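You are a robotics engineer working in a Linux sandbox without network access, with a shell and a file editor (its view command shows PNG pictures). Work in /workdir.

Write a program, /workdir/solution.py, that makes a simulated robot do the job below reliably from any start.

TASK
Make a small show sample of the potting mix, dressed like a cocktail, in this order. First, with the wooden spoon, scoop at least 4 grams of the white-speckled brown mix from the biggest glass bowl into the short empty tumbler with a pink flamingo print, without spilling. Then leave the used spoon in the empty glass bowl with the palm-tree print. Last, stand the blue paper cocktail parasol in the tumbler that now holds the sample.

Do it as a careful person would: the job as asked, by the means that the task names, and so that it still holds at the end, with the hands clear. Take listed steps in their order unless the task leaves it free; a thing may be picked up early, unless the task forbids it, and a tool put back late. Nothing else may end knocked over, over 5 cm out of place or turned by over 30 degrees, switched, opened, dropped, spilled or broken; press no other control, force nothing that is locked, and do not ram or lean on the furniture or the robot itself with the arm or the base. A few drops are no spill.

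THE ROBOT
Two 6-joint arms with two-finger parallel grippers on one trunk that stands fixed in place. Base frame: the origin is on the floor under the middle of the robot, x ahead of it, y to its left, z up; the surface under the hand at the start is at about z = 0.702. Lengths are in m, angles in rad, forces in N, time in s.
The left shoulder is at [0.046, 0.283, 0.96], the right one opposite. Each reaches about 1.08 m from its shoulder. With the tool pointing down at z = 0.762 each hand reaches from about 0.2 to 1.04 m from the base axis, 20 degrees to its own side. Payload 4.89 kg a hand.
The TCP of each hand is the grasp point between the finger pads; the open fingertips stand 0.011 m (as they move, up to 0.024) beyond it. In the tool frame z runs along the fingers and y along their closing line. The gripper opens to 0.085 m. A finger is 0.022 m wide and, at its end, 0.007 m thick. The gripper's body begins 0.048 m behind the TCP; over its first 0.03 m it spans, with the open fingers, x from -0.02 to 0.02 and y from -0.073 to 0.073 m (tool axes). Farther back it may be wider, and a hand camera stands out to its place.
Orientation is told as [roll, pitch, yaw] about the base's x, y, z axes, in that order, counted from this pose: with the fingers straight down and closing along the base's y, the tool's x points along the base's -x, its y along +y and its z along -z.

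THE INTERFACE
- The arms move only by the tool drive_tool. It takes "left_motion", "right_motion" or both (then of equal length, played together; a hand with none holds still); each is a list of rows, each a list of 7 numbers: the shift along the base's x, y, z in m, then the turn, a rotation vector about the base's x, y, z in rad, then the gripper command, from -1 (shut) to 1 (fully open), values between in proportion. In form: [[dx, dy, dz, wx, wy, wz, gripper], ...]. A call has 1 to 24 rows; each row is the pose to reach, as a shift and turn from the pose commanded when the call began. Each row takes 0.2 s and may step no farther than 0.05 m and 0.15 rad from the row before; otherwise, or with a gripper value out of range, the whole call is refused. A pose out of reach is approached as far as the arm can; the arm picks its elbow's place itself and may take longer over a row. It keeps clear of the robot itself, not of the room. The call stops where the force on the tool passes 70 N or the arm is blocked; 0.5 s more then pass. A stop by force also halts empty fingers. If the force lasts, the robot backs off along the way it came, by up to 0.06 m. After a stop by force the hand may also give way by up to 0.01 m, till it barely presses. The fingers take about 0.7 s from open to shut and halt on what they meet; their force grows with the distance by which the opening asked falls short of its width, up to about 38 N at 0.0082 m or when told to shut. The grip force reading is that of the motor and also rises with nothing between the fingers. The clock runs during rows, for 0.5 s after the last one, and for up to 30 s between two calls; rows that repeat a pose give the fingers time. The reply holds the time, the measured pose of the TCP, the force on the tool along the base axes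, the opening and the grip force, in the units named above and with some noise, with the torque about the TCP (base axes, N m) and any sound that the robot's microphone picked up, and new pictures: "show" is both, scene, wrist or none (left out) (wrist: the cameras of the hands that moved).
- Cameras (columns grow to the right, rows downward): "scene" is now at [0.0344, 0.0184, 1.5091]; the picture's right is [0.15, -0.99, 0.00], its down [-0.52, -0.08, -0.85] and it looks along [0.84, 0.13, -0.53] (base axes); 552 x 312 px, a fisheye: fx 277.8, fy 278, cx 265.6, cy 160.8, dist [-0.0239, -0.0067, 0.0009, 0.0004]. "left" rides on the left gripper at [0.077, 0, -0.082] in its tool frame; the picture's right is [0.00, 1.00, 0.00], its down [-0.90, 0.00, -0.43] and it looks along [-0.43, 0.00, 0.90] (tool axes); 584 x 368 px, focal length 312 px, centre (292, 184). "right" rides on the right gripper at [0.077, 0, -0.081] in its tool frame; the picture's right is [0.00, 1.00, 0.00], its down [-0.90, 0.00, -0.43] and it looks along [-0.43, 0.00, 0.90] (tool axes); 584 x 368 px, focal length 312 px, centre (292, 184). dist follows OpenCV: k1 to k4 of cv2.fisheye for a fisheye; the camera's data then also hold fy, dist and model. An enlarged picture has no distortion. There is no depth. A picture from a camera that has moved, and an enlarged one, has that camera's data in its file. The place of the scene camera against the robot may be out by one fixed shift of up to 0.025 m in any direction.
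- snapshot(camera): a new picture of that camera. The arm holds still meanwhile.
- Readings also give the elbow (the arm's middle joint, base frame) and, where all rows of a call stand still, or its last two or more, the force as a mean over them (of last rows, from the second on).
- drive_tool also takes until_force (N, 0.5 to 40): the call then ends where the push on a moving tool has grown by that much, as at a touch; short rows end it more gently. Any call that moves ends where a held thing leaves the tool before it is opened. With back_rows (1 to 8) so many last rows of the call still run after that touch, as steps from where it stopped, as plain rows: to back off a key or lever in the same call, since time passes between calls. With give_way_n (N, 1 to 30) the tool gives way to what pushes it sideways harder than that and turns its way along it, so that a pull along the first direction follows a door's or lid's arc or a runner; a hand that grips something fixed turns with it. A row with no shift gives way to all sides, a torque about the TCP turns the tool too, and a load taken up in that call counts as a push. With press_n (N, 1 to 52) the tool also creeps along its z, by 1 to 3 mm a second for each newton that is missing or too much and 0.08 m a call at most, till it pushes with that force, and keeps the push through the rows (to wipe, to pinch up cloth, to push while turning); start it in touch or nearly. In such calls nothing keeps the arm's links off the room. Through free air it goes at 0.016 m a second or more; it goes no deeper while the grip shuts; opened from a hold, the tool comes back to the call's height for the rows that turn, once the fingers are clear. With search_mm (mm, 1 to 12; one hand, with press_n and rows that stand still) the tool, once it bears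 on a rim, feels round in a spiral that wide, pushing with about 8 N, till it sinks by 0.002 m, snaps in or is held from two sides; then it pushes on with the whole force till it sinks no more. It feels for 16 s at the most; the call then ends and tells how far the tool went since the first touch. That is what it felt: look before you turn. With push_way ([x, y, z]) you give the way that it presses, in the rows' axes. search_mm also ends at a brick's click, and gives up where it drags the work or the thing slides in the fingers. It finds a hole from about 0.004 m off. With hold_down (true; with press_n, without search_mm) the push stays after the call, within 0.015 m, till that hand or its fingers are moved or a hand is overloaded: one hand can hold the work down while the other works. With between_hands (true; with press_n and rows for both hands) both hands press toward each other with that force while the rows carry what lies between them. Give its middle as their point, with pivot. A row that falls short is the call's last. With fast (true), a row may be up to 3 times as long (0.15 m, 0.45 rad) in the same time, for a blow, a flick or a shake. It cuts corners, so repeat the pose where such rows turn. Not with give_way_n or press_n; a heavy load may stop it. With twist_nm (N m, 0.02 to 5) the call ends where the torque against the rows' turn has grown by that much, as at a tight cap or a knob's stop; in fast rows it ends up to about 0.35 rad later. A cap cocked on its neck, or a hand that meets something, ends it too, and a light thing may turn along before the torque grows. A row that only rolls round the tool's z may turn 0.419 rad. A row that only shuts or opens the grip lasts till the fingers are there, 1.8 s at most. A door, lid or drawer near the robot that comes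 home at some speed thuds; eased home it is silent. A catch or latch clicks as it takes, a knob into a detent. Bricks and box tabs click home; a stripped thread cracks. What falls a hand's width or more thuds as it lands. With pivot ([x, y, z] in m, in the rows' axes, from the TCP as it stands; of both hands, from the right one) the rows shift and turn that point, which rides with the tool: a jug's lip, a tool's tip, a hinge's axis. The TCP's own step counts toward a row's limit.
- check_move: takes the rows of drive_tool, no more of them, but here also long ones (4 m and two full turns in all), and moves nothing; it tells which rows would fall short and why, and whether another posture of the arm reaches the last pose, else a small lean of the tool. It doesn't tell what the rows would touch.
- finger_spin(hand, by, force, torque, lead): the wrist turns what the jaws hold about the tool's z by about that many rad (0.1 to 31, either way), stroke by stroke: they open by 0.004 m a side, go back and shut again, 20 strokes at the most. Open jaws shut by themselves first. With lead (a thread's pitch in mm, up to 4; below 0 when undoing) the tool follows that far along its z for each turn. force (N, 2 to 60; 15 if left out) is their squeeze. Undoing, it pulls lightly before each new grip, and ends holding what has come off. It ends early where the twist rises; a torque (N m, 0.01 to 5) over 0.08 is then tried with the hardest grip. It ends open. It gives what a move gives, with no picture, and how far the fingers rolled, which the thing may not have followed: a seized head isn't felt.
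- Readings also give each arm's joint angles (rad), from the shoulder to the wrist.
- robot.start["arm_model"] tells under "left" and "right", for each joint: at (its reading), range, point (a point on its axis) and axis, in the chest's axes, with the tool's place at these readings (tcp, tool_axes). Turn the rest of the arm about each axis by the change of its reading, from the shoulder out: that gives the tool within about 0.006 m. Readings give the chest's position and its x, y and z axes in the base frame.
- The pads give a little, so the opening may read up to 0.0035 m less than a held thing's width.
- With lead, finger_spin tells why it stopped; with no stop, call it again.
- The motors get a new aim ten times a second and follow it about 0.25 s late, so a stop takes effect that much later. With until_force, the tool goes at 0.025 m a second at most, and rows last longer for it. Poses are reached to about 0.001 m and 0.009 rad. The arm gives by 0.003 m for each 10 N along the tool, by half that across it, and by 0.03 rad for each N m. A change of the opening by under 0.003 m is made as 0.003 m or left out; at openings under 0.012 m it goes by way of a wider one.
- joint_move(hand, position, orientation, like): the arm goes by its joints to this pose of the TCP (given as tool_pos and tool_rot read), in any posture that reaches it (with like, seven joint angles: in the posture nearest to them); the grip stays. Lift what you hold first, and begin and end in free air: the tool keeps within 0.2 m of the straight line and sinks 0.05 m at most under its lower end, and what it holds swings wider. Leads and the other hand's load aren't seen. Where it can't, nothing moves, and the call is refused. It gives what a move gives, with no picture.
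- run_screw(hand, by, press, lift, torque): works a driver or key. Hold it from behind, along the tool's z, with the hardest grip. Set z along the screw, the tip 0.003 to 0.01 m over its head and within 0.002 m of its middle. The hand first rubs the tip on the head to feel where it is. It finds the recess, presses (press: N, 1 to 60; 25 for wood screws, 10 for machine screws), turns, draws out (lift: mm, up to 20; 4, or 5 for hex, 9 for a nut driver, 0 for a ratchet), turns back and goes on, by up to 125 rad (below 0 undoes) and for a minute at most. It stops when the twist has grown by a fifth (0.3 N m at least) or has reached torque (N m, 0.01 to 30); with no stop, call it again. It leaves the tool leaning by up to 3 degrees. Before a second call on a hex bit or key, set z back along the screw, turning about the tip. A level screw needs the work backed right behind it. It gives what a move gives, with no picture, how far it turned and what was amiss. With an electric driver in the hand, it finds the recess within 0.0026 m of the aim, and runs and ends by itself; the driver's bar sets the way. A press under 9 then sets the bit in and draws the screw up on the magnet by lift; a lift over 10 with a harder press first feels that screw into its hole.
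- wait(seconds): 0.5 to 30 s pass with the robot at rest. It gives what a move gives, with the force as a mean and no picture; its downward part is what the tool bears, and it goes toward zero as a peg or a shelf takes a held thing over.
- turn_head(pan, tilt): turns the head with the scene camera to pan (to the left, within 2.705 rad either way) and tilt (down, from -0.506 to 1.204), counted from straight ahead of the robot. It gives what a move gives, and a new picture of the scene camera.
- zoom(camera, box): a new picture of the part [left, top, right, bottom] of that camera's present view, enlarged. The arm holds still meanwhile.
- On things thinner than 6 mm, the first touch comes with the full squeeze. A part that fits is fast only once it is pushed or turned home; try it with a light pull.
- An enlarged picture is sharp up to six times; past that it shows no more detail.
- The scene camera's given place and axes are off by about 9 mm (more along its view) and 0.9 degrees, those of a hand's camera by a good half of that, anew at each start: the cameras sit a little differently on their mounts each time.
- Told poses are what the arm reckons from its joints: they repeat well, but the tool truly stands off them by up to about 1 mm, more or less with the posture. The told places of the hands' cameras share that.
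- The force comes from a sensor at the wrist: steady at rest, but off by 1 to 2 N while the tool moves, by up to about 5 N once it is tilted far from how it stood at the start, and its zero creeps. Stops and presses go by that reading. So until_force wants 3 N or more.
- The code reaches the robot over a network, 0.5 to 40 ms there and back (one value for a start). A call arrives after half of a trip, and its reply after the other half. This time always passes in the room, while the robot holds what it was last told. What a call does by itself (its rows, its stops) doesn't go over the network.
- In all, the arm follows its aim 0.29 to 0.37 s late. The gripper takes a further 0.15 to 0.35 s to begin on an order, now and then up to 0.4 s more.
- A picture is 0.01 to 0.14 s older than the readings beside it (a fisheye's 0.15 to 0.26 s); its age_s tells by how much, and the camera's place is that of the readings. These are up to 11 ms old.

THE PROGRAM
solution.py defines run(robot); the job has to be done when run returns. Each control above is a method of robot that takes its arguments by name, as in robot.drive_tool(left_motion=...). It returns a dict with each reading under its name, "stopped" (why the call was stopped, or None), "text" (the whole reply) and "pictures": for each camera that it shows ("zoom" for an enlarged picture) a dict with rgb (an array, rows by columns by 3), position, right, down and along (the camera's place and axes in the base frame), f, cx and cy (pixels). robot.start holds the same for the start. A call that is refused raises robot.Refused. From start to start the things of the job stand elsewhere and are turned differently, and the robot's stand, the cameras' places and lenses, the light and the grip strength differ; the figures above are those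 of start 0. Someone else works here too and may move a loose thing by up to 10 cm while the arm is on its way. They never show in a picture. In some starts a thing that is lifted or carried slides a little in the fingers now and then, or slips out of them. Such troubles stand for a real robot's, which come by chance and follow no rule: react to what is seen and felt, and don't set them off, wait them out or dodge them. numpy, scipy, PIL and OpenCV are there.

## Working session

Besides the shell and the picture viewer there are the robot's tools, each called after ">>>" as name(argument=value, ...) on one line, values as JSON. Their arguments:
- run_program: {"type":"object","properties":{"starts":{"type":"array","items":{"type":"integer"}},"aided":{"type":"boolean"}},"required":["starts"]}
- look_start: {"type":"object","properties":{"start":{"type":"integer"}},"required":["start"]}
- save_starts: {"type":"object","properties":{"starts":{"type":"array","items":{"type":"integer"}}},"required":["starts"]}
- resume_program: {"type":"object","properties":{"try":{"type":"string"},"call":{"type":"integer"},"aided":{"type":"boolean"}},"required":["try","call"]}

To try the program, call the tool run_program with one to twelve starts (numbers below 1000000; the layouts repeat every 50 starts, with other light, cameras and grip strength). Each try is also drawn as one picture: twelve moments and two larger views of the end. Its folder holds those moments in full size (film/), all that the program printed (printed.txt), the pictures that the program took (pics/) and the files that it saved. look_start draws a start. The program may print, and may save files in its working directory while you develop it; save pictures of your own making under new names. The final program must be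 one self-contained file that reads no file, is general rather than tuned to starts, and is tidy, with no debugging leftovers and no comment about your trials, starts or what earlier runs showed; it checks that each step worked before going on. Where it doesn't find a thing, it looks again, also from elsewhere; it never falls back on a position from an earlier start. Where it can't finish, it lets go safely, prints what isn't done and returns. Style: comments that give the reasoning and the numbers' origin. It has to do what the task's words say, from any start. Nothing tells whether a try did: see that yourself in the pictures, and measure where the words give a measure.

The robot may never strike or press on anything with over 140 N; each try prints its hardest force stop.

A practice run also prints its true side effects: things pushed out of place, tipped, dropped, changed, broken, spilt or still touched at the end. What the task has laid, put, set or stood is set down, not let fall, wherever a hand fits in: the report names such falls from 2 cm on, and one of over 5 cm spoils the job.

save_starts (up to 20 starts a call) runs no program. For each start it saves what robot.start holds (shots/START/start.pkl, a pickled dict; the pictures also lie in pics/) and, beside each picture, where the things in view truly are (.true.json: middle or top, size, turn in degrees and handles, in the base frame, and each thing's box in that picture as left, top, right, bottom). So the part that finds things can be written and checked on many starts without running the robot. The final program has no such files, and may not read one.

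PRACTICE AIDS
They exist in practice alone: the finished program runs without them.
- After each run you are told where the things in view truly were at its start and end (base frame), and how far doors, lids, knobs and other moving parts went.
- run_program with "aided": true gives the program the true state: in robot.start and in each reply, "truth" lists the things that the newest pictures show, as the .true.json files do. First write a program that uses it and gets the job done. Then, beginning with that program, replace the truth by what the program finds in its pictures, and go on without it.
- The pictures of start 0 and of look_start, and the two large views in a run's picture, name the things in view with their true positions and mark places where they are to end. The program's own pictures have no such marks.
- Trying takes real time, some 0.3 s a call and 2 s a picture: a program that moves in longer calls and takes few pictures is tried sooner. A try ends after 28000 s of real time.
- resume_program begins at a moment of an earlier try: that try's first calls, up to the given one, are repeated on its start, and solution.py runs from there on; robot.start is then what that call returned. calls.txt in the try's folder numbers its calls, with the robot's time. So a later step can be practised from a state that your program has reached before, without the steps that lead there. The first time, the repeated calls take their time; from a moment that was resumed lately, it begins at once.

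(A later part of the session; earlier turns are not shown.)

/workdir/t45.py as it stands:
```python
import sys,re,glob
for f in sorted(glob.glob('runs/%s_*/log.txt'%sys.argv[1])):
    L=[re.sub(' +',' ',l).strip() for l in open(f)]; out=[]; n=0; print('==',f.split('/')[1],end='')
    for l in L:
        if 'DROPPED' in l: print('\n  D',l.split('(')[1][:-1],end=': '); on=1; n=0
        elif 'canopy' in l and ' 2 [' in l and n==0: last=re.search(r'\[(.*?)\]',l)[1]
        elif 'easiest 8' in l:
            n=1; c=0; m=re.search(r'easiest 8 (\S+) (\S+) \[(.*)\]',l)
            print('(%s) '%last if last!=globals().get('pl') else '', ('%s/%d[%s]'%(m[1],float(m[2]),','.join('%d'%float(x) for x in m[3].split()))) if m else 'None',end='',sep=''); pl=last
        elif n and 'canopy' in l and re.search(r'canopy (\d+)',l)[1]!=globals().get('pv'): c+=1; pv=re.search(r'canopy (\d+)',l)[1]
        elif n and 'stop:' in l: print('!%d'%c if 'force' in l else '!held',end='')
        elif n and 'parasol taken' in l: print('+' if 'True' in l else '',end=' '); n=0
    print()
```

```bash
cd /workdir && python3 t45.py 083 | cut -c1-520; grep -B14 -A4 -m1 'held t' runs/083_start307/log.txt | sed 's/  */ /g' | cut -c1-130; grep -A40 -m1 'DROPPED' runs/083_start305/log.txt | grep -v ' 1 \[' | sed 's/  */ /g' | cut -c1-130
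```

```text
== 083_start279
  D [0.858, 0.214, 0.72], 70: (827 218 731) 26/78[-3,8,-1]!held9/0[73,-15,-13]!3+ (410 267 731) 26/78[-83,9,4]!held26/78[-83,9,2]+ 
  D [0.689, 0.107, 0.773], 148: (704 113 747) -52/-65[26,41,-11] (705 113 747) -55/50[-106,-43,30] (705 113 746) -82/50[-134,-34,20] -68/50[117,-46,-30]!held-68/50[118,-43,-32]+ (362 224 730) 26/78[-41,9,7]!held26/78[-77,9,1]+ 
  D [0.893, 0.154, 0.72], 70: (863 162 731) 9/0[-105,7,14]!3+ (420 269 730) 9/0[2,-4,14]+ (424 268 729) 26/78[92,8,-4]+ 
== 083_start301
  D [0.839, 0.163, 0.72], 70: (813 160 729) 9/0[82,-9,-14]!3+ (419 252 727) 26/78[-87,8,6]+ 
  D [0.834, 0.116, 0.72], 70: (807 109 730) 5/0[-61,-49,-11]!0 5/0[-78,-22,-1]+ (435 248 727) 9/0[11,-5,13]!3+ (421 246 727) 9/0[0,-5,13]+ (427 249 727) 9/0[4,-3,13]!3+ (423 247 727) 9/0[1,-4,13]!3+ (425 246 728) 9/0[3,-5,13]+ (427 246 727) 9/0[4,-3,13]+ (423 247 728) 9/0[2,-4,13]+ (425 247 727) 9/0[3,-5,12]+ (426 246 728) 9/0[3,-3,13]+ (425 247 728) 9/0[3,-3,13]!3+ (427 247 728) 9/0[3,-3,13]+ (423 247 728) 26/78[90,9,0]+ 
  D [0.864, 0.152, 0.72], 70: (842 163 728) 26/78[-31,8,6]+ 
== 083_start304
  D [0.893, 0.166, 0.72], 70: (862 170 732) 9/0[85,1,-14]!held-55/50[0,-19,5]+ (427 204 730) 26/78[49,8,3]!held26/78[53,8,0]+ 
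  D [0.947, 0.129, 0.72], 70: (919 140 730) 30/62[-24,-7,7]!held9/0[-118,15,13]+ (426 200 729) 26/78[96,8,-5]+ 
  D [0.899, 0.138, 0.72], 70: (868 135 731) 9/0[-70,-23,13]!heldNone (833 153 717) None (834 153 716) None (833 153 716) None None (834 153 716) None (833 153 717) None (834 153 716) None (833 153 717) None (833 153 716) None None (834 153 715) None (834 153 716) None 
== 083_start305
  D [0.838, 0.149, 0.72], 70: (809 144 729) 9/0[-71,-9,15]!3+ (417 163 729) 5/0[-3,-1,0]+ (422 167 729) 5/0[2,-4,0]+ (421 167 728) 5/0[1,-4,0]+ (422 167 730) 5/0[2,-4,0]+ (420 167 729) 5/0[0,0,0]+ (421 167 729) 5/0[2,-4,0]+ (423 167 729) 5/0[3,-2,0]+ (421 166 729) 5/0[2,-4,0]+ (420 167 729) 5/0[0,0,0]+ (422 167 728) 5/0[2,-4,0]+ (421 166 730) 5/0[1,-4,0]+ (420 167 729) 5/0[0,-5,0]+ (422 166 729) 5/0[1,-1,0]+ 
== 083_start306
  D [0.895, 0.202, 0.72], 70: (868 197 733) 9/0[-75,-6,16]!3+ (422 289 730) 9/0[0,-3,14]!3+ (428 290 729) 9/0[5,-3,14]!3+ (424 255 716) -55/50[84,-21,-7]+ (400 248 729) 26/78[-95,9,1]+ 
== 083_start307
  D [0.901, 0.103, 0.72], 70: (872 98 732) 9/0[-71,-15,14]!3!heldNone (836 130 717) None None (836 130 718) None (835 130 718) None None (836 130 717) None (836 130 718) None None (835 130 719) None (836 130 718) None None None 
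== 083_start308
  D [0.846, 0.11, 0.72], 70: (816 112 731) 26/78[-1,8,-6]!2 (817 112 730) 9/0[84,-8,-14]+ (418 115 729) 26/78[-89,9,4]+ 
  D [0.845, 0.086, 0.72], 70: (819 74 730) 5/0[-58,-26,0]+ (428 116 730) 9/0[7,-2,14]+ (424 88 729) 9/0[4,-3,14]+ (388 116 730) 9/0[-1,0,14]+ (361 118 729) 9/0[0,0,14]+ (363 59 729) 9/0[4,-3,14]+ (360 176 729) 9/0[0,0,14]+ (428 88 730) 9/0[8,-7,14]+ (387 116 729) 9/0[-2,0,14]+ (358 118 730) 9/0[0,-3,14]+ (366 57 729) 9/0[4,-3,14]!3+ (359 177 729) 9/0[0,0,14]!3+ (427 88 729) 9/0[7,-5,14]+ (389 116 729) 9/0[0,0,14]+ 
== 083_start309
  D [0.858, 0.215, 0.72], 70: (832 218 731) 26/78[-4,7,-1]!held26/78[-5,7,-1]+ (687 237 774) 26/78[69,18,-21]+ (308 125 728) 5/0[49,-8,-2]+ (362 195 728) 5/0[-1,0,0]!held-5/0[1,3,-39] (369 175 716) -5/0[-20,15,-43]+ (351 187 727) 26/78[-81,8,3]!held26/78[-83,8,4]!held26/78[-86,8,2]!held26/78[-73,8,1]+ 
  D [0.838, 0.176, 0.72], 70: (813 172 730) 5/0[-73,-15,1]+ (416 225 729) 5/0[-4,-1,0]+ (422 226 729) 5/0[0,-5,0]+ (420 225 729) 5/0[-1,-2,0]+ (421 225 728) 5/0[0,-6,0]+ (421 226 729) 5/0[0,-5,0]+ (421 226 728) 5/0[0,-2,0]+ (417 227 728) 5/0[-1,-6,0]+ (414 231 728) 5/0[3,-4,0]!held-5/0[20,6,-41] (398 209 716) -55/50[-55,-19,2]!held-5/0[-3,16,-44]+ (410 191 728) 26/78[-84,8,2]+ 
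  D [0.887, 0.181, 0.72], 70: (865 196 731) 30/62[-26,-7,-1]+ 
 47.7 canopy 15 2 [872 98 732] 69.8 70 miss 0.2 [2 0 1]
 47.7 easiest 8 9 0.0 [-71.3 -15. 14.1]
 57.0 canopy 17 1 [871 96 732] 69.8 70 miss 0.2 [ 1 -1 0]
 57.0 canopy 17 1 [871 96 732] 69.8 70 miss 0.2 [ 1 -1 0]
 59.6 canopy 18 1 [871 97 732] 69.8 70 miss 0.2 [1 0 0]
 59.6 canopy 18 2 [871 96 731] 70.0 70 miss 0.2 [ 0 -1 0]
 62.0 canopy 19 1 [871 97 731] 70.0 70 miss 0.0 [0 0 0]
 62.0 canopy 19 3 [871 96 731] 70.1 70 miss 0.2 [0 0 0]
 63.8 stop: stopped in row 2 (left hand): the force stand_parasol>take_parasol
 65.6 * MOVED paper cocktail parasol [5 2 3] tilt 74 stand_parasol>take_parasol
 65.6 * MOVED tall flamingo glass [1 1 0] tilt 0 stand_parasol>take_parasol
 65.6 canopy 20 1 [876 98 732] 70.1 74 miss 0.5 [-2 2 0]
 67.8 * MOVED spotted paper straw [10 0 0] tilt 16 stand_parasol>take_parasol
 67.8 * MOVED tall flamingo glass [10 1 0] tilt 0 stand_parasol>take_parasol
 67.8 stop: stopped in row 7 (left hand): the held t stand_parasol>take_parasol
 74.2 canopy 22 2 [836 130 718] 148.8 148 miss 0.3 [ 0 -1 0]
 74.2 * MOVED flamingo stirrer [12 1 1] tilt 15 stand_parasol>take_parasol
 74.2 easiest 8 None
 74.2 parasol taken False 0.0853 
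 42.9 DROPPED 0 ([0.838, 0.149, 0.72], 70)
 49.7 canopy 15 2 [809 144 729] 71.1 70 miss 0.2 [-1 3 2]
 49.7 easiest 8 9 0.0 [-71.9 -9.5 15.8]
 63.1 canopy 18 2 [808 142 730] 70.2 70 miss 0.1 [-1 0 0]
 65.5 canopy 19 3 [808 142 729] 70.0 70 miss 0.2 [-2 0 0]
 67.4 stop: stopped in row 2 (left hand): the force stand_parasol>take_parasol
 69.5 * MOVED paper cocktail parasol [9 3 9] tilt 83 stand_parasol>take_parasol
 71.7 parasol taken True 0.0024 [2 3 2]
 71.7 easiest 1 None
 71.7 parasol set -150.0 False
 71.7 easiest 1 -5 0.0 [ 0. 0. -34.8]
 83.7 stop: stopped in row 6 (left hand): the force stand_parasol>lay_parasol
 85.5 * MOVED paper cocktail parasol [-3 1 -4] tilt 70 stand_parasol>lay_parasol
 92.2 canopy 24 2 [417 163 729] 70.0 70 miss 0.1 [-1 1 2]
 92.2 easiest 8 5 0.0 [-3. -1.1 -0. ]
102.4 canopy 27 2 [417 162 729] 69.6 70 miss 0.1 [-2 0 1]
104.8 canopy 28 3 [417 162 729] 69.6 70 miss 0.1 [-2 0 1]
108.4 * MOVED paper cocktail parasol [1 9 9] tilt 83 stand_parasol>take_parasol
110.6 parasol taken True 0.0013 [-1 1 1]
110.6 easiest 1 None
110.6 parasol set -150.0 False
110.6 easiest 1 -5 0.0 [ 1.3 -4.8 -34.8]
122.1 * MOVED paper cocktail parasol [ 2 2 -7] tilt 70 stand_parasol>lay_parasol
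129.0 canopy 33 2 [422 167 729] 69.9 70 miss 0.2 [-2 0 2]
129.0 easiest 8 5 0.0 [ 2.3 -4.5 -0.2]
139.4 canopy 36 2 [422 166 730] 69.8 70 miss 0.1 [-1 0 1]
141.8 canopy 37 3 [422 166 729] 69.8 70 miss 0.1 [-2 0 1]
```

```bash
cd /workdir && ls && wc -l src/*.py && diff -r src_bak11 src
```

```text
base.py
ed.py
ex1.py
ex10.py
ex10h.py
ex11.py
ex12.py
ex13.py
ex14.py
ex2.py
ex3.py
ex4.py
ex5.py
ex6.py
ex7.py
ex8.py
ex8h.py
ex9.py
exp_drop.py
exp_drop2.py
exp_drop3.py
exp_drop4.py
exp_drop5.py
exp_edge.py
exp_fin.py
exp_h.py
exp_knob.py
exp_knob2.py
exp_lie.py
exp_nat.py
exp_nat2.py
exp_par.py
exp_par2.py
exp_probe.py
exp_rec.py
final_v1.py
final_v2.py
fl.py
kin.py
lib.py
loads.py
mk.sh
mont.py
pics
rep.py
runs
shots
sm.py
solution.py
src
src_bak1
src_bak10
src_bak11
src_bak2
src_bak3
src_bak4
src_bak5
src_bak6
src_bak7
src_bak8
src_bak9
start0
t.py
t10.py
t11.py
t12.py
t13.py
t14.py
t15.py
t16.py
t17.py
t18.py
t19.py
t2.py
t20.py
t21.py
t22.py
t23.py
t24.py
t25.py
t26.py
t27.py
t28.py
t29.py
t3.py
t30.pkl
t30.py
t31.py
t32.py
t33.py
t34.py
t35.py
t36.py
t37.pkl
t37.py
t38.pkl
t38.py
t39.py
t4.py
t40.py
t41.pkl
t41.py
t42.py
t43.py
t44.py
t45.py
t5.py
t6.py
t7.py
t8.py
t9.py
tab.py
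tail_survey.txt
view
  152 src/a_head.py
  166 src/b_view.py
  306 src/c_things.py
  272 src/d_robot.py
  612 src/e_job.py
   80 src/z_dev.py
 1588 total
diff -r src_bak11/c_things.py src/c_things.py
280a281,295
> def paper_hold(lean, side, turn=0.0):
>     """As parasol_hold, for a pinch on the faces of the paper, 0.008 in from its edge."""
>     edge = pose_of(CANOPY * level(turn), turn, lean)
>     return compose(edge, pose_of((FINGERTIP - 0.008) * UP, side * np.pi / 2))
> 
> 
> def flattened(hold):
>     """What becomes of a hold on the paper as the fingers shut, since the parasol
>     turns till its paper lies flat between them. None for any other hold."""
>     edge = compose(hold, pose_of((0.008 - FINGERTIP) * UP))
>     if np.hypot(*edge[:2]) < CANOPY / 2:
>         return None
>     return paper_hold(np.arctan2(CANOPY, -APEX), np.sign(axes_of(hold)[2, 1]), np.arctan2(edge[1], edge[0]))
> 
> 
diff -r src_bak11/d_robot.py src/d_robot.py
132,133c132,133
<         # Shut on nothing, the opening reads under 0.001; on the knob, 0.003.
<         if self.taken_at is not None and ("left the tool" in stopped or self.gap < 0.0015):
---
>         # Shut on nothing, the opening reads under 0.001; on paper, 0.0015.
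>         if self.taken_at is not None and ("left the tool" in stopped or self.gap < 0.001):
173c173,174
<         nearer, which spares reach; where that cramps the arm, it goes level instead."""
---
>         nearer, which spares reach; where that cramps the arm, it goes level instead.
>         A move with no climb spares reach by going half way before it turns."""
177c178,181
<         return way if self.reaches(*way) else [*(pose_of(at(p, height), p[3]) for p in ends), target]
---
>         if self.reaches(*way):
>             return way
>         half_way = pose_of(at((self.place + target) / 2, self.place[2]), *self.place[3:])
>         return [*([pose_of(at(p, height), p[3]) for p in ends] or [half_way]), target]
192,193c196,197
<     def take(self, hold, thickness):
<         """Shut on a thing. Gives whether it is held; if not, it opens again."""
---
>     def take(self, hold, least, most):
>         """Shut on a thing. Gives whether the opening lies in this range; if not, it opens again."""
196,197c200
<         # The pads give, so the opening may read up to 0.0035 short.
<         if not max(0.002, thickness - 0.004) < self.gap < thickness + 0.003:
---
>         if not least < self.gap < most:
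diff -r src_bak11/e_job.py src/e_job.py
22c22,24
< FALLEN_HOLDS = [[parasol_hold(APEX + 0.001, deg(78 * side), 0.008, -0.011 * side)] for side in (1, -1)]
---
> FALLEN_HOLDS = [[parasol_hold(APEX + 0.001, deg(lean), depth, -0.011 * np.sign(lean)) for lean, depth in rank]
>                 for rank in ([(78, 0.008)], [(-78, 0.008), (62, 0.006)])]
> FALLEN_HOLDS += [[paper_hold(deg(lean), side) for lean in (55, 70, 90, 110) for side in (1, -1)]]
24c26
<                   for lean in (-115, -100, -85, -70, 70, 85, 100, 115, 130) if abs(lean) > 90 or height < 0.04]
---
>                   for lean in (*range(-115, -69, 15), *range(55, 131, 15)) if abs(lean) > 90 or height < 0.04]
267c269
<         elif self.spoon_lies_still() and arm.take(hold, 2 * HANDLE):
---
>         elif self.spoon_lies_still() and arm.take(hold, 2 * HANDLE - 0.004, 2 * HANDLE + 0.003):
431c433
<     def easiest(self, poses, ranks, view=None):
---
>     def easiest(self, poses, ranks, view=None, upright=UP):
448c450
<             return (2 * tilt_of(hand) + 0.2 * abs(hand[3]) + 2 * apart(wrist, arm.rest)
---
>             return (2 * np.linalg.norm(axes_of(hand)[:, 2] - upright) + 0.2 * abs(hand[3]) + 2 * apart(wrist, arm.rest)
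458c460
<                   for rank, holds in enumerate(ranks) for hold in holds for turn in deg(range(0, 360, 15))]
---
>                   for rank, holds in enumerate(ranks) for hold in holds for turn in deg(range(0, 360, 5))]
461c463
<         return next((pair for total, *pair in rated[:40] if total < np.inf and in_reach(*pair)), (None, None))
---
>         return next((pair for total, *pair in rated[:120] if total < np.inf and in_reach(*pair)), (None, None))
468c470,475
<         _, hold = self.easiest([pose], STANDING_HOLDS) if stands else self.easiest([pose], FALLEN_HOLDS, arm.look())
---
>         if stands:
>             _, hold = self.easiest([pose], STANDING_HOLDS)
>         else:
>             # The line of sight to it is clear of tall things, so the hand had best lean that way.
>             view = arm.look()
>             _, hold = self.easiest([pose], FALLEN_HOLDS, view, unit(UP + unit(view.eye - pose[:3])))
492c499
<             return miss < 0.001 and hold[2] > 0 and compose(inverse(seen), meant)[2] > slack
---
>             return miss < 0.001 and hold[2] > APEX and compose(inverse(seen), meant)[2] > slack
494c501
<         arm.width = 0.02
---
>         arm.width, flat = 0.02, flattened(hold)
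499c506
<                 if not arm.take(pose_of(), KNOB) or shallow():
---
>                 if not arm.take(pose_of(), KNOB / 2 if flat is None else 0.001, 2 * KNOB) or shallow():
505a513
>         hold = hold if flat is None else flat
diff -r src_bak11/z_dev.py src/z_dev.py
65c65
< patch(Job, 'easiest', lambda r, s, p, h, v=None: log('  easiest', len(h), *(['None'] if r[1] is None else (mm(r[1][2]), dg(r[1][4]), dg(compose(*r)[3:])))))
---
> patch(Job, 'easiest', lambda r, s, p, h, *v: log('  easiest', len(h), *(['None'] if r[1] is None else (mm(r[1][2]), dg(r[1][4]), dg(compose(*r)[3:])))))
```

```bash
cd /workdir && cat src/e_job.py
```

```text
# ---------------------------------------------------------------- the job

# A fit's quality is the share of the outline that shows. Clutter and wood grain
# reach about 0.25; things in plain view give 0.45 and more.
LIKELY, SURE = 0.25, 0.36

# A grain weighs a third of a gram or more, so 12 make the 4 g. The count of
# them errs low by about a fifth, which is the margin.
ENOUGH = 12

# The working hold has the handle right across the pads and just clear of the
# hand camera. The fingers then fit inside the big bowl. The last one has them
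# outside it; it gives the mix more leverage, but reaches 0.1 farther.
WORKING_HOLDS = [spoon_hold(back, deg(lean), 0.008)
                 for back, lean in ((0.14, 36), (0.135, 36), (0.13, 36), (0.22, 44))]
# The parasol's holds come in ranks, the surest first. Its knob is under 0.005 long,
# so the fingers have to come right up to the paper: from the top while it stands.
STANDING_HOLDS = [[parasol_hold(APEX - 0.0005, 0)]]
# A fallen one is taken across the knob, with the fingers' edge (0.011 from their middle)
# just clear of the paper. Failing that it is taken by the stick: deeply, or less so where
# a glass or the table is close. All these leans keep the fingers off the paper's slope.
FALLEN_HOLDS = [[parasol_hold(APEX + 0.001, deg(lean), depth, -0.011 * np.sign(lean)) for lean, depth in rank]
                for rank in ([(78, 0.008)], [(-78, 0.008), (62, 0.006)])]
FALLEN_HOLDS += [[paper_hold(deg(lean), side) for lean in (55, 70, 90, 110) for side in (1, -1)]]
FALLEN_HOLDS += [[parasol_hold(height - STICK_TIP, deg(lean), depth)
                  for lean in (*range(-115, -69, 15), *range(55, 131, 15)) if abs(lean) > 90 or height < 0.04]
                 for height, depth in ((0.035, 0.012), (0.047, 0.007), (0.025, 0.007), (0.06, 0.007), (0.012, 0.005))]

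# Ways of the spoon's tip, as (ahead of the glass's middle, height, pitch in
# degrees, and perhaps roll).
# The scoop dives in steeply, pushes on with the handle just over the rim, and
# levels out as it rises. Rocking it then sheds what would fall off on the way.
OVER_MIX = [(0.04, BIG.rim + 0.07, 5), (0.01, MIX + 0.06, 32)]
SCOOP = [(-0.003, MIX + 0.030, 40), (-0.003, MIX + 0.010, 40), (0.024, MIX - 0.022, 38),
         (0.048, MIX - 0.029, 32), (0.066, MIX - 0.020, 25), (0.072, MIX + 0.005, 17),
         (0.062, MIX + 0.035, 7), (0.050, MIX + 0.065, 0)]
SHED = [(0.05, MIX + 0.065, 3, 15), (0.05, MIX + 0.065, 3, -15), (0.05, MIX + 0.065, 0), (0.03, MIX + 0.10, -3)]
# The load lies from 0.04 behind the tip to 0.01 beyond it. The pour starts with
# that over the opening, and dips the tip in as it tilts, so nothing can roll
# off outside. The grains cling up to about 60 degrees.
OVER_TUMBLER = [(r, TUMBLER.rim + z, p) for r, z, p in ((-0.02, 0.07, -3), (0.015, 0.03, 1))]
POUR = [(r, TUMBLER.rim + z, p) for r, z, p in (
    (0.015, 0.019, 6), (0.015, 0.0, 20), (0.014, -0.010, 30), (0.012, -0.018, 40), (0.009, -0.024, 50),
    (0.005, -0.028, 60), (0.001, -0.030, 70), (-0.004, -0.032, 82))]
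OUT_OF_TUMBLER = [(r, TUMBLER.rim + z, p) for r, z, p in ((-0.006, 0.02, 80), (0.02, 0.07, 20))]
# The pour heaps the mix up toward 120 degrees; these sides of the floor stay bare.
BARE_SIDES = deg([-150, 30, -60])
# In a bowl it is let go with the head and the handle a few mm over their rests.
RESTS = {BIG: (0.055, MIX - 0.003, 20), EMPTY: (0.050, FLOOR + 0.002, 32)}


def tries(count, trouble):
    """Count off attempts, and give up when none is left."""
    yield from range(count)
    raise GiveUp(trouble)


class Job:
    def __init__(self, robot):
        self.left, self.right = Arm(robot, "left"), Arm(robot, "right")
        self.head = Head(robot)
        self.places = {}     # the middle of each glass's rim, as last seen
        self.spoon = None    # its pose when it last rested
        self.bad_grips = []  # places of the gripper that gave no hold

    # ------------------------------------------------------------ finding

    def overviews(self):
        """Views of the table with their middles: from the head, and for as long
        as the caller goes on asking, from the hands."""
        for spots in ([(0.45, -0.05), (0.80, -0.02)], [(0.55, -0.35), (0.55, 0.30)]):
            self.left.park()
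            self.right.park()
            yield from [(self.head.look(at(spot, 0.75), 0.3), spot) for spot in spots]
        for spot in itertools.product((0.35, 0.6, 0.85), (-0.3, -0.05, 0.2)):
            arm = self.left if spot[1] > 0 else self.right
            if arm.face(at(spot, 0.75)):
                view = arm.look()
                arm.park()
                yield view, spot

    def find_glassware(self):
        """Pick the three glasses out, and measure each from close by."""
        places = {}
        for view, spot in self.overviews():
            for glass in (TUMBLER, EMPTY, BIG):
                for place, quality in [] if glass in places else find_rims(view, glass, spot, 0.3):
                    if quality > LIKELY and is_described(view, glass, place) and self.right.face(place):
                        place, quality = find_rims(self.right.look(), glass, place, 0.12)[0]
                        if quality > SURE:
                            places[glass] = place
                            break
            if len(places) == 3:
                return places
        raise GiveUp("not found: " + ", ".join(g.name for g in (TUMBLER, EMPTY, BIG) if g not in places))

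    def survey(self):
        self.left.calibrate()
        self.right.calibrate()
        # The cameras only disagree if something was moved between their looks.
        for _ in tries(3, "the cameras don't agree on where the glassware is"):
            self.places = self.find_glassware()
            self.right.park()
            if self.head.match(self.places):
                return

    def track(self, glass, view):
        """Update a glass's place. Gives how far it has moved; None if unseen."""
        old = self.places[glass]
        new, quality = fit_rim(view, glass, old)
        if quality > LIKELY and apart(new, old) < 0.004:
            return 0.0
        new, quality = find_rims(view, glass, old, 0.12)[0]
        if quality < SURE:
            return None
        self.places[glass] = new
        return apart(new, old)

    def track_near(self, point, view):
        """Update the places of the glasses by a point. Gives whether any has moved."""
        return any([self.track(glass, view) for glass, place in self.places.items()
                    if apart(place, point) < glass.radius + 0.2])

    def glass_stands(self, glass, arm, view=None):
        """Whether a glass is seen where it was, by the head or else by a hand."""
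        moved = self.track(glass, view or self.head.look(self.places[glass], glass.radius + 0.13))
        if moved is None:
            moved = self.track(glass, arm.look())
        return moved is not None and moved < 0.004

    def glassware_near(self, place, view):
        """The task's glasses and any small bowls, as (glass, middle)."""
        small = [(SMALL, middle) for middle, quality in find_rims(view, SMALL, place, 0.25) if quality > SURE]
        return [*self.places.items(), *small]

    def bowl_with(self, pose):
        """The bowl that a spoon at this pose leans in, if any."""
        head = spoon_point(pose, SPOON_HEAD[0])
        return next((glass for glass in (BIG, EMPTY) if apart(head, self.places[glass]) < glass.radius - 0.02
                     and head[2] < glass.rim and pose[4] > deg(8)), None)

    def spoon_guesses(self):
        """Rough poses of the spoon: where it was left, then wherever it shows."""
        if self.spoon is not None:
            yield self.spoon
        for view, spot in self.overviews():
            fits = find_spoons(view, spot, 0.3, FLAT)[:2]
            for glass, postures in POSTURES.items():
                for posture in postures if view.shows(self.places[glass]) else []:
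                    fits += find_spoons(view, self.places[glass], glass.radius, posture)[:1]
            yield from (pose for pose, quality in sorted(fits, key=lambda fit: -fit[1]) if quality > LIKELY)

    def find_spoon(self):
        """Measure the resting spoon from two sides. Gives those views."""
        def credit(fit):
            """In the empty bowl it is wood on wood with no shadow beside it, and
            shows faintly. So a fit right where it was left needs less proof."""
            stayed = self.spoon is not None and apart(spoon_point(fit[0]), spoon_point(self.spoon)) < 0.02
            return fit[1] + 0.08 * stayed

        for guess in self.spoon_guesses():
            if not self.right.face(spoon_point(guess)):
                continue
            views = [self.right.look()]
            fit = max(fit_spoon(views, guess), *find_spoons(views[0], guess, 0.15, posture_of(guess)), key=credit)
            # A step across the handle shows how high each part of it is.
            across = level(fit[0][3] + np.pi / 2)
            if credit(fit) > LIKELY and self.right.step(-0.1 * across * np.sign(across @ (1, 1, 0))):
                views.append(self.right.look())
                fit = measure_spoon(views, fit[0])
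                # Clutter seldom fits in both views, so a little less will do.
                if credit(fit) > SURE - 0.05:
                    self.spoon = fit[0]
                    self.track_near(spoon_point(self.spoon), views[0])
                    return views
        raise GiveUp("the spoon is nowhere to be seen")

    # ------------------------------------------------------------ the spoon

    def setbacks(self, points):
        """How often a gripper at these points, or within 0.04 of them, has come to nothing."""
        return sum(max(0, 1 - np.linalg.norm(points.mean(0) - bad) / 0.04) for bad in self.bad_grips)

    def close_in(self, arm, stages, all_still, pace=0.9, touch=None):
        """Go through stages with a look at each. If something has been moved meanwhile,
        or is felt on the way, back out to the first of them and give False."""
        way_back = []
        for stage in stages:
            go = arm.move if way_back else arm.travel
            if not (go(stage, pace=pace, touch=touch) and all_still()):
                if way_back:
                    arm.move(*way_back, pace=pace)
                return False
            way_back.insert(0, stage)
        return True

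    def spoon_lies_still(self):
        """Whether the resting spoon and the glassware by it are where they were. The
        gripper may hide them, so only what is plainly seen elsewhere has moved."""
        view = self.head.look(spoon_point(self.spoon), 0.28)
        if self.track_near(self.right.pose, view):
            return False

        def shift(pose):
            return apart(spoon_point(pose, SPOON_HEAD[0]), spoon_point(self.spoon, SPOON_HEAD[0]))

        pose, quality = fit_spoon([view], self.spoon)
        if quality < LIKELY or shift(pose) > 0.012:
            pose, quality = find_spoons(view, self.spoon, 0.15, posture_of(self.spoon))[0]
        return quality < SURE or shift(pose) < 0.012

    def way_out(self, glassware):
        """The shift that draws the lying spoon from under a bowl's flare; lifted
        straight up, it would shove the bowl."""
        shift = np.zeros(3)
        for glass, middle in [] if self.bowl_with(self.spoon) else glassware:
            nearest = min(spoon_rim(self.spoon) - middle, key=lambda offset: np.hypot(*offset[:2]))
            under = glass.radius + 0.003 - np.hypot(*nearest[:2])
            if 0 < under < glass.radius - glass.floor and nearest[2] < -0.04:
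                shift += under * unit(at(nearest, 0))
        return shift

    def carrying_holds(self, glassware, views):
        """Holds on the resting spoon that leave the gripper room, the best first.
        Behind 0.21 the fingers stay outside a bowl that the spoon is laid in."""
        rated, way_out = [], self.way_out(glassware)
        for back, lean in itertools.product(np.arange(0.10, 0.261, 0.01), deg(np.arange(-20, 31, 10))):
            # As deep a hold as the table allows.
            sunk = TABLE - gripper_at(compose(self.spoon, spoon_hold(back, lean, 0.010)))[:, 2].min()
            hold = spoon_hold(back, lean, 0.010 + max(0, sunk) / np.cos(self.spoon[4] - lean))
            points = gripper_at(compose(self.spoon, hold))
            # Leaning fingers get only a corner on a lying handle, and that holds it
            # badly far from its balance point at 0.12.
            weakness = abs(lean) * (0.5 + 10 * abs(back - 0.12) * (sunk > 0))
            cost = (crowding(points, glassware, views) + 50 * max(0, 0.002 - clearance(points + way_out, glassware))
                    + weakness + 3 * abs(back - 0.22) + 0.4 * (back < 0.205) + self.setbacks(points))
            if cost < np.inf:
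                rated.append((cost, hold))
        rated.sort(key=lambda pair: pair[0])
        return [hold for cost, hold in rated if cost < rated[0][0] + 0.7]

    def working_holds(self):
        """Working holds that the spoon allows as it rests."""
        return [hold for hold in WORKING_HOLDS if self.bowl_with(self.spoon) is BIG
                and clearance(gripper_at(compose(self.spoon, hold)), self.places.items()) > 0.003]

    def first_in_reach(self, holds, *poses):
        """The first hold in which the arm reaches over the spoon and, with 0.015 to
        spare, brings it to these poses."""
        poses = [raised(self.spoon, 0.14), *(pose + pose_of(0.015 * level(pose[3])) for pose in poses)]
        return next((h for h in holds if all(self.right.reaches(compose(p, h)) for p in poses)), None)

    def grip_spoon(self, hold):
        """Gives whether the spoon is in the hand."""
        arm = self.right
        grip = compose(self.spoon, hold)
        arm.width = AJAR
        # Down among the glassware by short steps, so that the hand can still draw
        # back from a glass that is on the move.
        if not self.close_in(arm, [raised(grip, up) for up in np.linspace(0.14, 0.03, 5)], self.spoon_lies_still):
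            return False
        # Over the table the fingertips feel for it, then rise by what they gain
        # in length as they shut.
        on_table = gripper_at(grip)[:, 2].min() < TABLE + 0.003
        if not arm.move(raised(grip, -0.005 * on_table), touch=4):
            arm.move(raised(arm.pose, 0.002))
        if arm.pose[2] > grip[2] + 0.007:
            self.bad_grips.append(gripper_at(grip).mean(0))
        elif self.spoon_lies_still() and arm.take(hold, 2 * HANDLE - 0.004, 2 * HANDLE + 0.003):
            return True
        arm.move(raised(grip, 0.14))
        return False

    def carry_spoon(self, views, glass):
        """Take the resting spoon to a bowl. If the hold doesn't suit both ends of
        the way, the spoon is only moved to where there is room for another."""
        arm, glassware = self.right, self.glassware_near(spoon_point(self.spoon), views[0])
< truncated lines 278-310 >
...2:
            self.right.hold = hold

    def glass_and_hold(self, glass):
        """Look at a glass and the held spoon. Gives whether the glass stands where it did."""
        view = self.head.look((self.places[glass] + self.right.pose[:3]) / 2, 0.22)
        # Once the spoon dips, the gripper hides its head.
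        if self.right.place[4] < deg(10):
            self.check_hold(view)
        return self.glass_stands(glass, self.right, view)

    def tip_way(self, glass, way, swing=0.0):
        """Spoon poses along a way, in an upright plane through a glass's middle,
        or swung aside from that about the near rim."""
        x, y, _ = self.places[glass] - self.right.shoulder
        # The far bowls are best reached along the line from the shoulder. By the
        # near tumbler the arm clears its trunk with the spoon pointing left and back.
        heading = deg(120) if glass is TUMBLER else np.arctan2(y, x) + deg(5)
        near = self.places[glass] - glass.radius * level(heading)
        heading += swing
        return [pose_of(at(near, z) + (glass.radius + ahead) * level(heading), heading, *deg(angles))
                for ahead, z, *angles in way]

    def bring_spoon(self, glass, way, pace, swing=0.0):
        """Bring the held spoon to a glass by stages, following it if it is moved."""
        for _ in tries(6, f"the {glass.name} doesn't stay in sight and in place"):
            if self.close_in(self.right, self.tip_way(glass, way, swing), lambda: self.glass_and_hold(glass), pace):
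                return

    def lay_spoon(self, glass):
        """Set the held spoon down with its head in a bowl and its handle on the rim."""
        arm = self.right
        ahead, height, pitch = RESTS[glass]
        self.bring_spoon(glass, [(ahead - 0.01, glass.rim + 0.07, 5), (ahead, glass.rim + 0.012, pitch)], pace=0.7)
        # Fingers that would meet the rim keep the handle higher.
        rests = self.tip_way(glass, [(ahead, height, pitch + more) for more in range(0, 20, 2)])
        free = (r for r in rests if clearance(gripper_at(compose(r, arm.hold)), self.places.items()) > 0.003)
        self.spoon = arm.put(next(free, rests[-1]))

    def take_spoon_to_work(self):
        """Only fingertips can take a spoon off the table, and in them it would
        pivot. So it is first laid in the big bowl, where its handle stands free."""
        for _ in tries(8, "no hold on the spoon"):
            views = self.find_spoon()
            hold = self.first_in_reach(self.working_holds(), *self.tip_way(BIG, SCOOP[:3]))
            if hold is None:
                self.carry_spoon(views, BIG)
            elif self.grip_spoon(hold):
                return

    def scoop(self, swing):
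        self.bring_spoon(BIG, OVER_MIX, 0.6, swing)
        self.right.move(*self.tip_way(BIG, SCOOP, swing), pace=0.3, touch=10)
        self.right.move(*self.tip_way(BIG, SHED, swing), pace=0.6)

    def pour(self):
        self.bring_spoon(TUMBLER, OVER_TUMBLER, pace=0.9)
        self.right.move(*self.tip_way(TUMBLER, POUR), pace=0.35)
        self.right.move(*self.tip_way(TUMBLER, OUT_OF_TUMBLER), pace=0.7)

    def grains_in_tumbler(self):
        for _ in tries(3, "the tumbler is out of sight"):
            if self.left.face(self.places[TUMBLER]) and self.glass_stands(TUMBLER, self.left):
                view = self.left.look(self.places[TUMBLER], 0.05)
                self.places[TUMBLER], _ = fit_rim(view, TUMBLER, self.places[TUMBLER])
                self.left.park()
                return count_grains(view, self.places[TUMBLER])

    def fill_tumbler(self):
        for count in tries(6, "too little mix has reached the tumbler"):
            try:
                self.take_spoon_to_work()
                # If the bowl is moved out of this hold's reach, the next round takes another.
                with suppress(OutOfReach):
                    # A scoop leaves a furrow, so further ones go to either side of it.
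                    self.scoop(swing=deg((0, 12, -12)[count % 3]))
                    self.pour()
                self.lay_spoon(BIG)
            except Slipped:
                self.spoon = None
                self.right.park()
            if self.grains_in_tumbler() >= ENOUGH:
                return

    def leave_spoon(self):
        for _ in tries(8, "the spoon doesn't come to rest in the empty bowl"):
            views = self.find_spoon()
            if self.bowl_with(self.spoon) is EMPTY:
                self.right.park()
                return
            try:
                self.carry_spoon(views, EMPTY)
            except Slipped:
                self.spoon = None

    # ------------------------------------------------------------ the parasol

    def measure_parasol(self, place):
        """Its pose from two close views, or None if it isn't there. Where the paper
        shows edge-on or shaded, the fit fails, and further sides are tried."""
        arm = self.left
        if not arm.face(place):
            return None
        views = [arm.look(place, 0.12)]
        place = guess_canopy(views[0])
        for shift in [] if place is None else [(-0.03, -0.12, 0), (0, 0.24, 0), (0.1, -0.12, 0)]:
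            if arm.step(shift):
                view = arm.look(place, 0.065)
                pose, miss = min((measure_canopy([other, view], place) for other in views), key=lambda fit: fit[1])
                if miss < 0.001:
                    # No part of it can lie below the table.
                    lowest = turn_of(pose).apply([*PAPER, -STICK_TIP * UP])[:, 2].min()
                    return raised(pose, max(0, TABLE - pose[2] - lowest))
                views.append(view)
        return None

    def find_parasol(self, *last_seen):
        for place in itertools.chain(last_seen, (guess_canopy(view) for view, _ in self.overviews())):
            pose = None if place is None else self.measure_parasol(place)
            if pose is not None:
                return pose
        raise GiveUp("the parasol is nowhere to be seen")

    def easiest(self, poses, ranks, view=None, upright=UP):
        """Of these poses of the parasol and ranks of holds, turned any way about its stick,
        the best pair in reach: with the hand upright, ahead and on its own side, and its
        way in clear of the things in the view, if any. Gives None twice if there is none."""
        arm = self.left
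        glassware = view and self.glassware_near(poses[0], view)

        def cost(pose, hold):
            hand = compose(pose, hold)
            points = gripper_at(hand)
            wrist, forearm = arm.wrist_joints(hand)
            # The forearm, 0.06 in radius, has to pass over the tumblers. The wrist's
            # turn ends near the headings that point back at its shoulder.
            if (points[:, 2].min() < TABLE + 0.001 or forearm[2] < TUMBLER.rim + 0.06
                    or not deg(-150) < hand[3] < deg(120)):
                return np.inf
            way_in = [points + back * axes_of(hand)[:, 2] for back in (0, 0.06, 0.12) if view]
            return (2 * np.linalg.norm(axes_of(hand)[:, 2] - upright) + 0.2 * abs(hand[3]) + 2 * apart(wrist, arm.rest)
                    + sum(crowding(stage, glassware, [view]) for stage in way_in) + 2 * self.setbacks(points))

        def in_reach(pose, hold):
            """Both from above and along the fingers."""
            hand = compose(pose, hold)
            return all(arm.reaches(*arm.route(near), hand)
                       for near in (carrying(hand, hold), compose(hand, pose_of(0.11 * UP))))

        turned = [(rank, compose(pose_of(heading=turn), hold))
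                  for rank, holds in enumerate(ranks) for hold in holds for turn in deg(range(0, 360, 5))]
        rated = sorted(((cost(pose, hold) + 0.5 * rank, pose, hold) for pose in poses for rank, hold in turned),
                       key=lambda entry: entry[0])
        return next((pair for total, *pair in rated[:120] if total < np.inf and in_reach(*pair)), (None, None))

    def take_parasol(self, pose, slack):
        """Gives the hand's hold on it, or None if it wasn't caught. On the knob, the
        fingers have to come within slack of the paper's peak."""
        arm, views = self.left, []
        stands = tilt_of(pose) < deg(45)
        if stands:
            _, hold = self.easiest([pose], STANDING_HOLDS)
        else:
            # The line of sight to it is clear of tall things, so the hand had best lean that way.
            view = arm.look()
            _, hold = self.easiest([pose], FALLEN_HOLDS, view, unit(UP + unit(view.eye - pose[:3])))
        if hold is None:
            return None

        def still():
            """The looks on the way in also measure it anew, and better. But a fallen
            one may show edge-on, or be hidden by the fingers."""
            nonlocal pose
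            view = arm.look(pose[:3], 0.055)
            seen, miss = fit_canopy([view], [pose])
            if miss > 0.001:
                return not stands
            if np.linalg.norm(seen[:3] - pose[:3]) > (0.006 if views else 0.015):
                return False
            views.append(view)
            pose, _ = fit_canopy(views, [seen])
            return True

        def short_of_grip(by):
            return compose(compose(pose, hold), pose_of(by * UP))

        def shallow():
            seen, miss = fit_canopy([arm.look(pose[:3], 0.055)], [pose])
            meant = compose(arm.pose, inverse(hold))
            return miss < 0.001 and hold[2] > APEX and compose(inverse(seen), meant)[2] > slack

        arm.width, flat = 0.02, flattened(hold)
        with suppress(OutOfReach):
            # A fallen one may lie by tall things, so the hand feels its way down to it.
            if self.close_in(arm, map(short_of_grip, (0.11, 0.06, 0.02)), still, touch=None if stands else 4):
                arm.move(short_of_grip(0), touch=3)
                if not arm.take(pose_of(), KNOB / 2 if flat is None else 0.001, 2 * KNOB) or shallow():
                    arm.fingers(0.02)
                    arm.move(short_of_grip(0.11))
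        if arm.taken_at is None:
            self.bad_grips += [] if stands else [gripper_at(short_of_grip(0)).mean(0)]
            return None
        way = [compose(p, hold) for p in drawing_out(pose)] if stands else [short_of_grip(0.05)]
        hold = hold if flat is None else flat
        arm.move(*way, carrying(way[-1], hold), pace=0.6)
        arm.cruise = TABLE
        return hold

    def lay_parasol(self, hold):
        """Lay it on its side on bare table, where it can be taken by the surest hold.
        About 0.42 ahead, the hand has room to lean either way."""
        arm = self.left
        middle = at((0.42, self.places[TUMBLER][1] + 0.2), TABLE)
        view = self.head.look(middle, 0.2)

        def cost(spot):
            return crowding(spot + disc(0.08), self.places.items(), [view]) + apart(spot, middle)

        for spot in sorted(middle + square(0.06, 0.03).reshape(-1, 3), key=cost)[:8]:
            # Its ribs touch the table, and its tip is 0.01 over it.
            poses = [pose_of(spot + 0.032 * UP, heading, deg(75)) for heading in deg(range(90, 271, 45))]
            pose, turned = self.easiest(poses, [[hold]], view)
            if pose is not None:
                arm.travel(carrying(compose(pose, turned), turned))
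                arm.put(compose(pose, turned))
                return pose
        raise GiveUp("no room to lay the parasol down")

    def set_parasol(self, hold, side):
        """Gives where it was set, or None if the hold doesn't allow that. So little mix
        can't hold it up, and let go in the middle it would swing far over. So its tip
        is set near the wall, and its stick against the rim."""
        arm = self.left

        def upright(tip_height):
            return pose_of(at(self.places[TUMBLER], tip_height + STICK_TIP))

        def leaning():
            tip = at(self.places[TUMBLER], FLOOR + 0.001) + 0.020 * level(side)
            return compose(pose_of(tip, 0, deg(7) * np.cos(side), -deg(7) * np.sin(side)), pose_of(STICK_TIP * UP))

        _, hold = self.easiest([leaning()], [[hold]], self.head.look(self.places[TUMBLER], 0.25))
        if hold is None:
            return None
        for _ in tries(6, "the tumbler doesn't stay in sight and in place"):
            over = compose(upright(TUMBLER.rim + 0.012), hold)
            if self.close_in(arm, [carrying(over, hold), over], lambda: self.glass_stands(TUMBLER, arm)):
                break
        arm.move(compose(upright(FLOOR + 0.035), hold))
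        arm.put(compose(leaning(), hold))
        return leaning()

    def in_tumbler(self, pose):
        tip = compose(pose, pose_of(-STICK_TIP * UP))
        self.glass_stands(TUMBLER, self.left)
        return apart(tip, self.places[TUMBLER]) < TUMBLER.radius + 0.005 and tip[2] < TUMBLER.rim - 0.03

    def stand_parasol(self):
        pose, settings = self.find_parasol(), 0
        for count in tries(14, "the parasol doesn't come to stand in the tumbler"):
            set_at = None
            with suppress(Slipped):
                # A look is good to 0.0005; if no hold is deep enough, less will have to do.
                hold = self.take_parasol(pose, slack=0.001 + 0.0001 * count)
                if hold is not None:
                    set_at = self.set_parasol(hold, BARE_SIDES[settings % 3])
                    pose = self.lay_parasol(hold) if set_at is None else set_at
            pose = self.find_parasol(pose[:3])
            settings += set_at is not None
            # If it has slid along the rim into a deep lean, another side is tried.
            if set_at is not None and self.in_tumbler(pose) and (tilt_of(pose) < deg(20) or settings >= 3):
                self.left.park()
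                return

    def let_go(self):
        """Put back whatever a hand still holds, or failing that set it straight
        down, and draw the hands clear."""
        for arm in (self.right, self.left):
            troubles = suppress(GiveUp, Slipped, arm.robot.Refused)
            with troubles:
                if arm.taken_at is not None:
                    arm.put_back()
            with troubles:
                if arm.taken_at is not None:
                    arm.put(raised(arm.place, TABLE - arm.place[2]))
            with troubles:
                arm.park()


def run(robot):
    job = Job(robot)
    steps = [("find the glassware", job.survey),
             ("scoop the sample into the tumbler", job.fill_tumbler),
             ("leave the spoon in the empty bowl", job.leave_spoon),
             ("stand the parasol in the tumbler", job.stand_parasol)]
    for count, (_, step) in enumerate(steps):
        try:
            step()
        except (GiveUp, robot.Refused) as trouble:
            print(f"Stopped: {trouble}. Not done:", "; ".join(name for name, _ in steps[count:]))
            job.let_go()
            return
    print("Done.")
```

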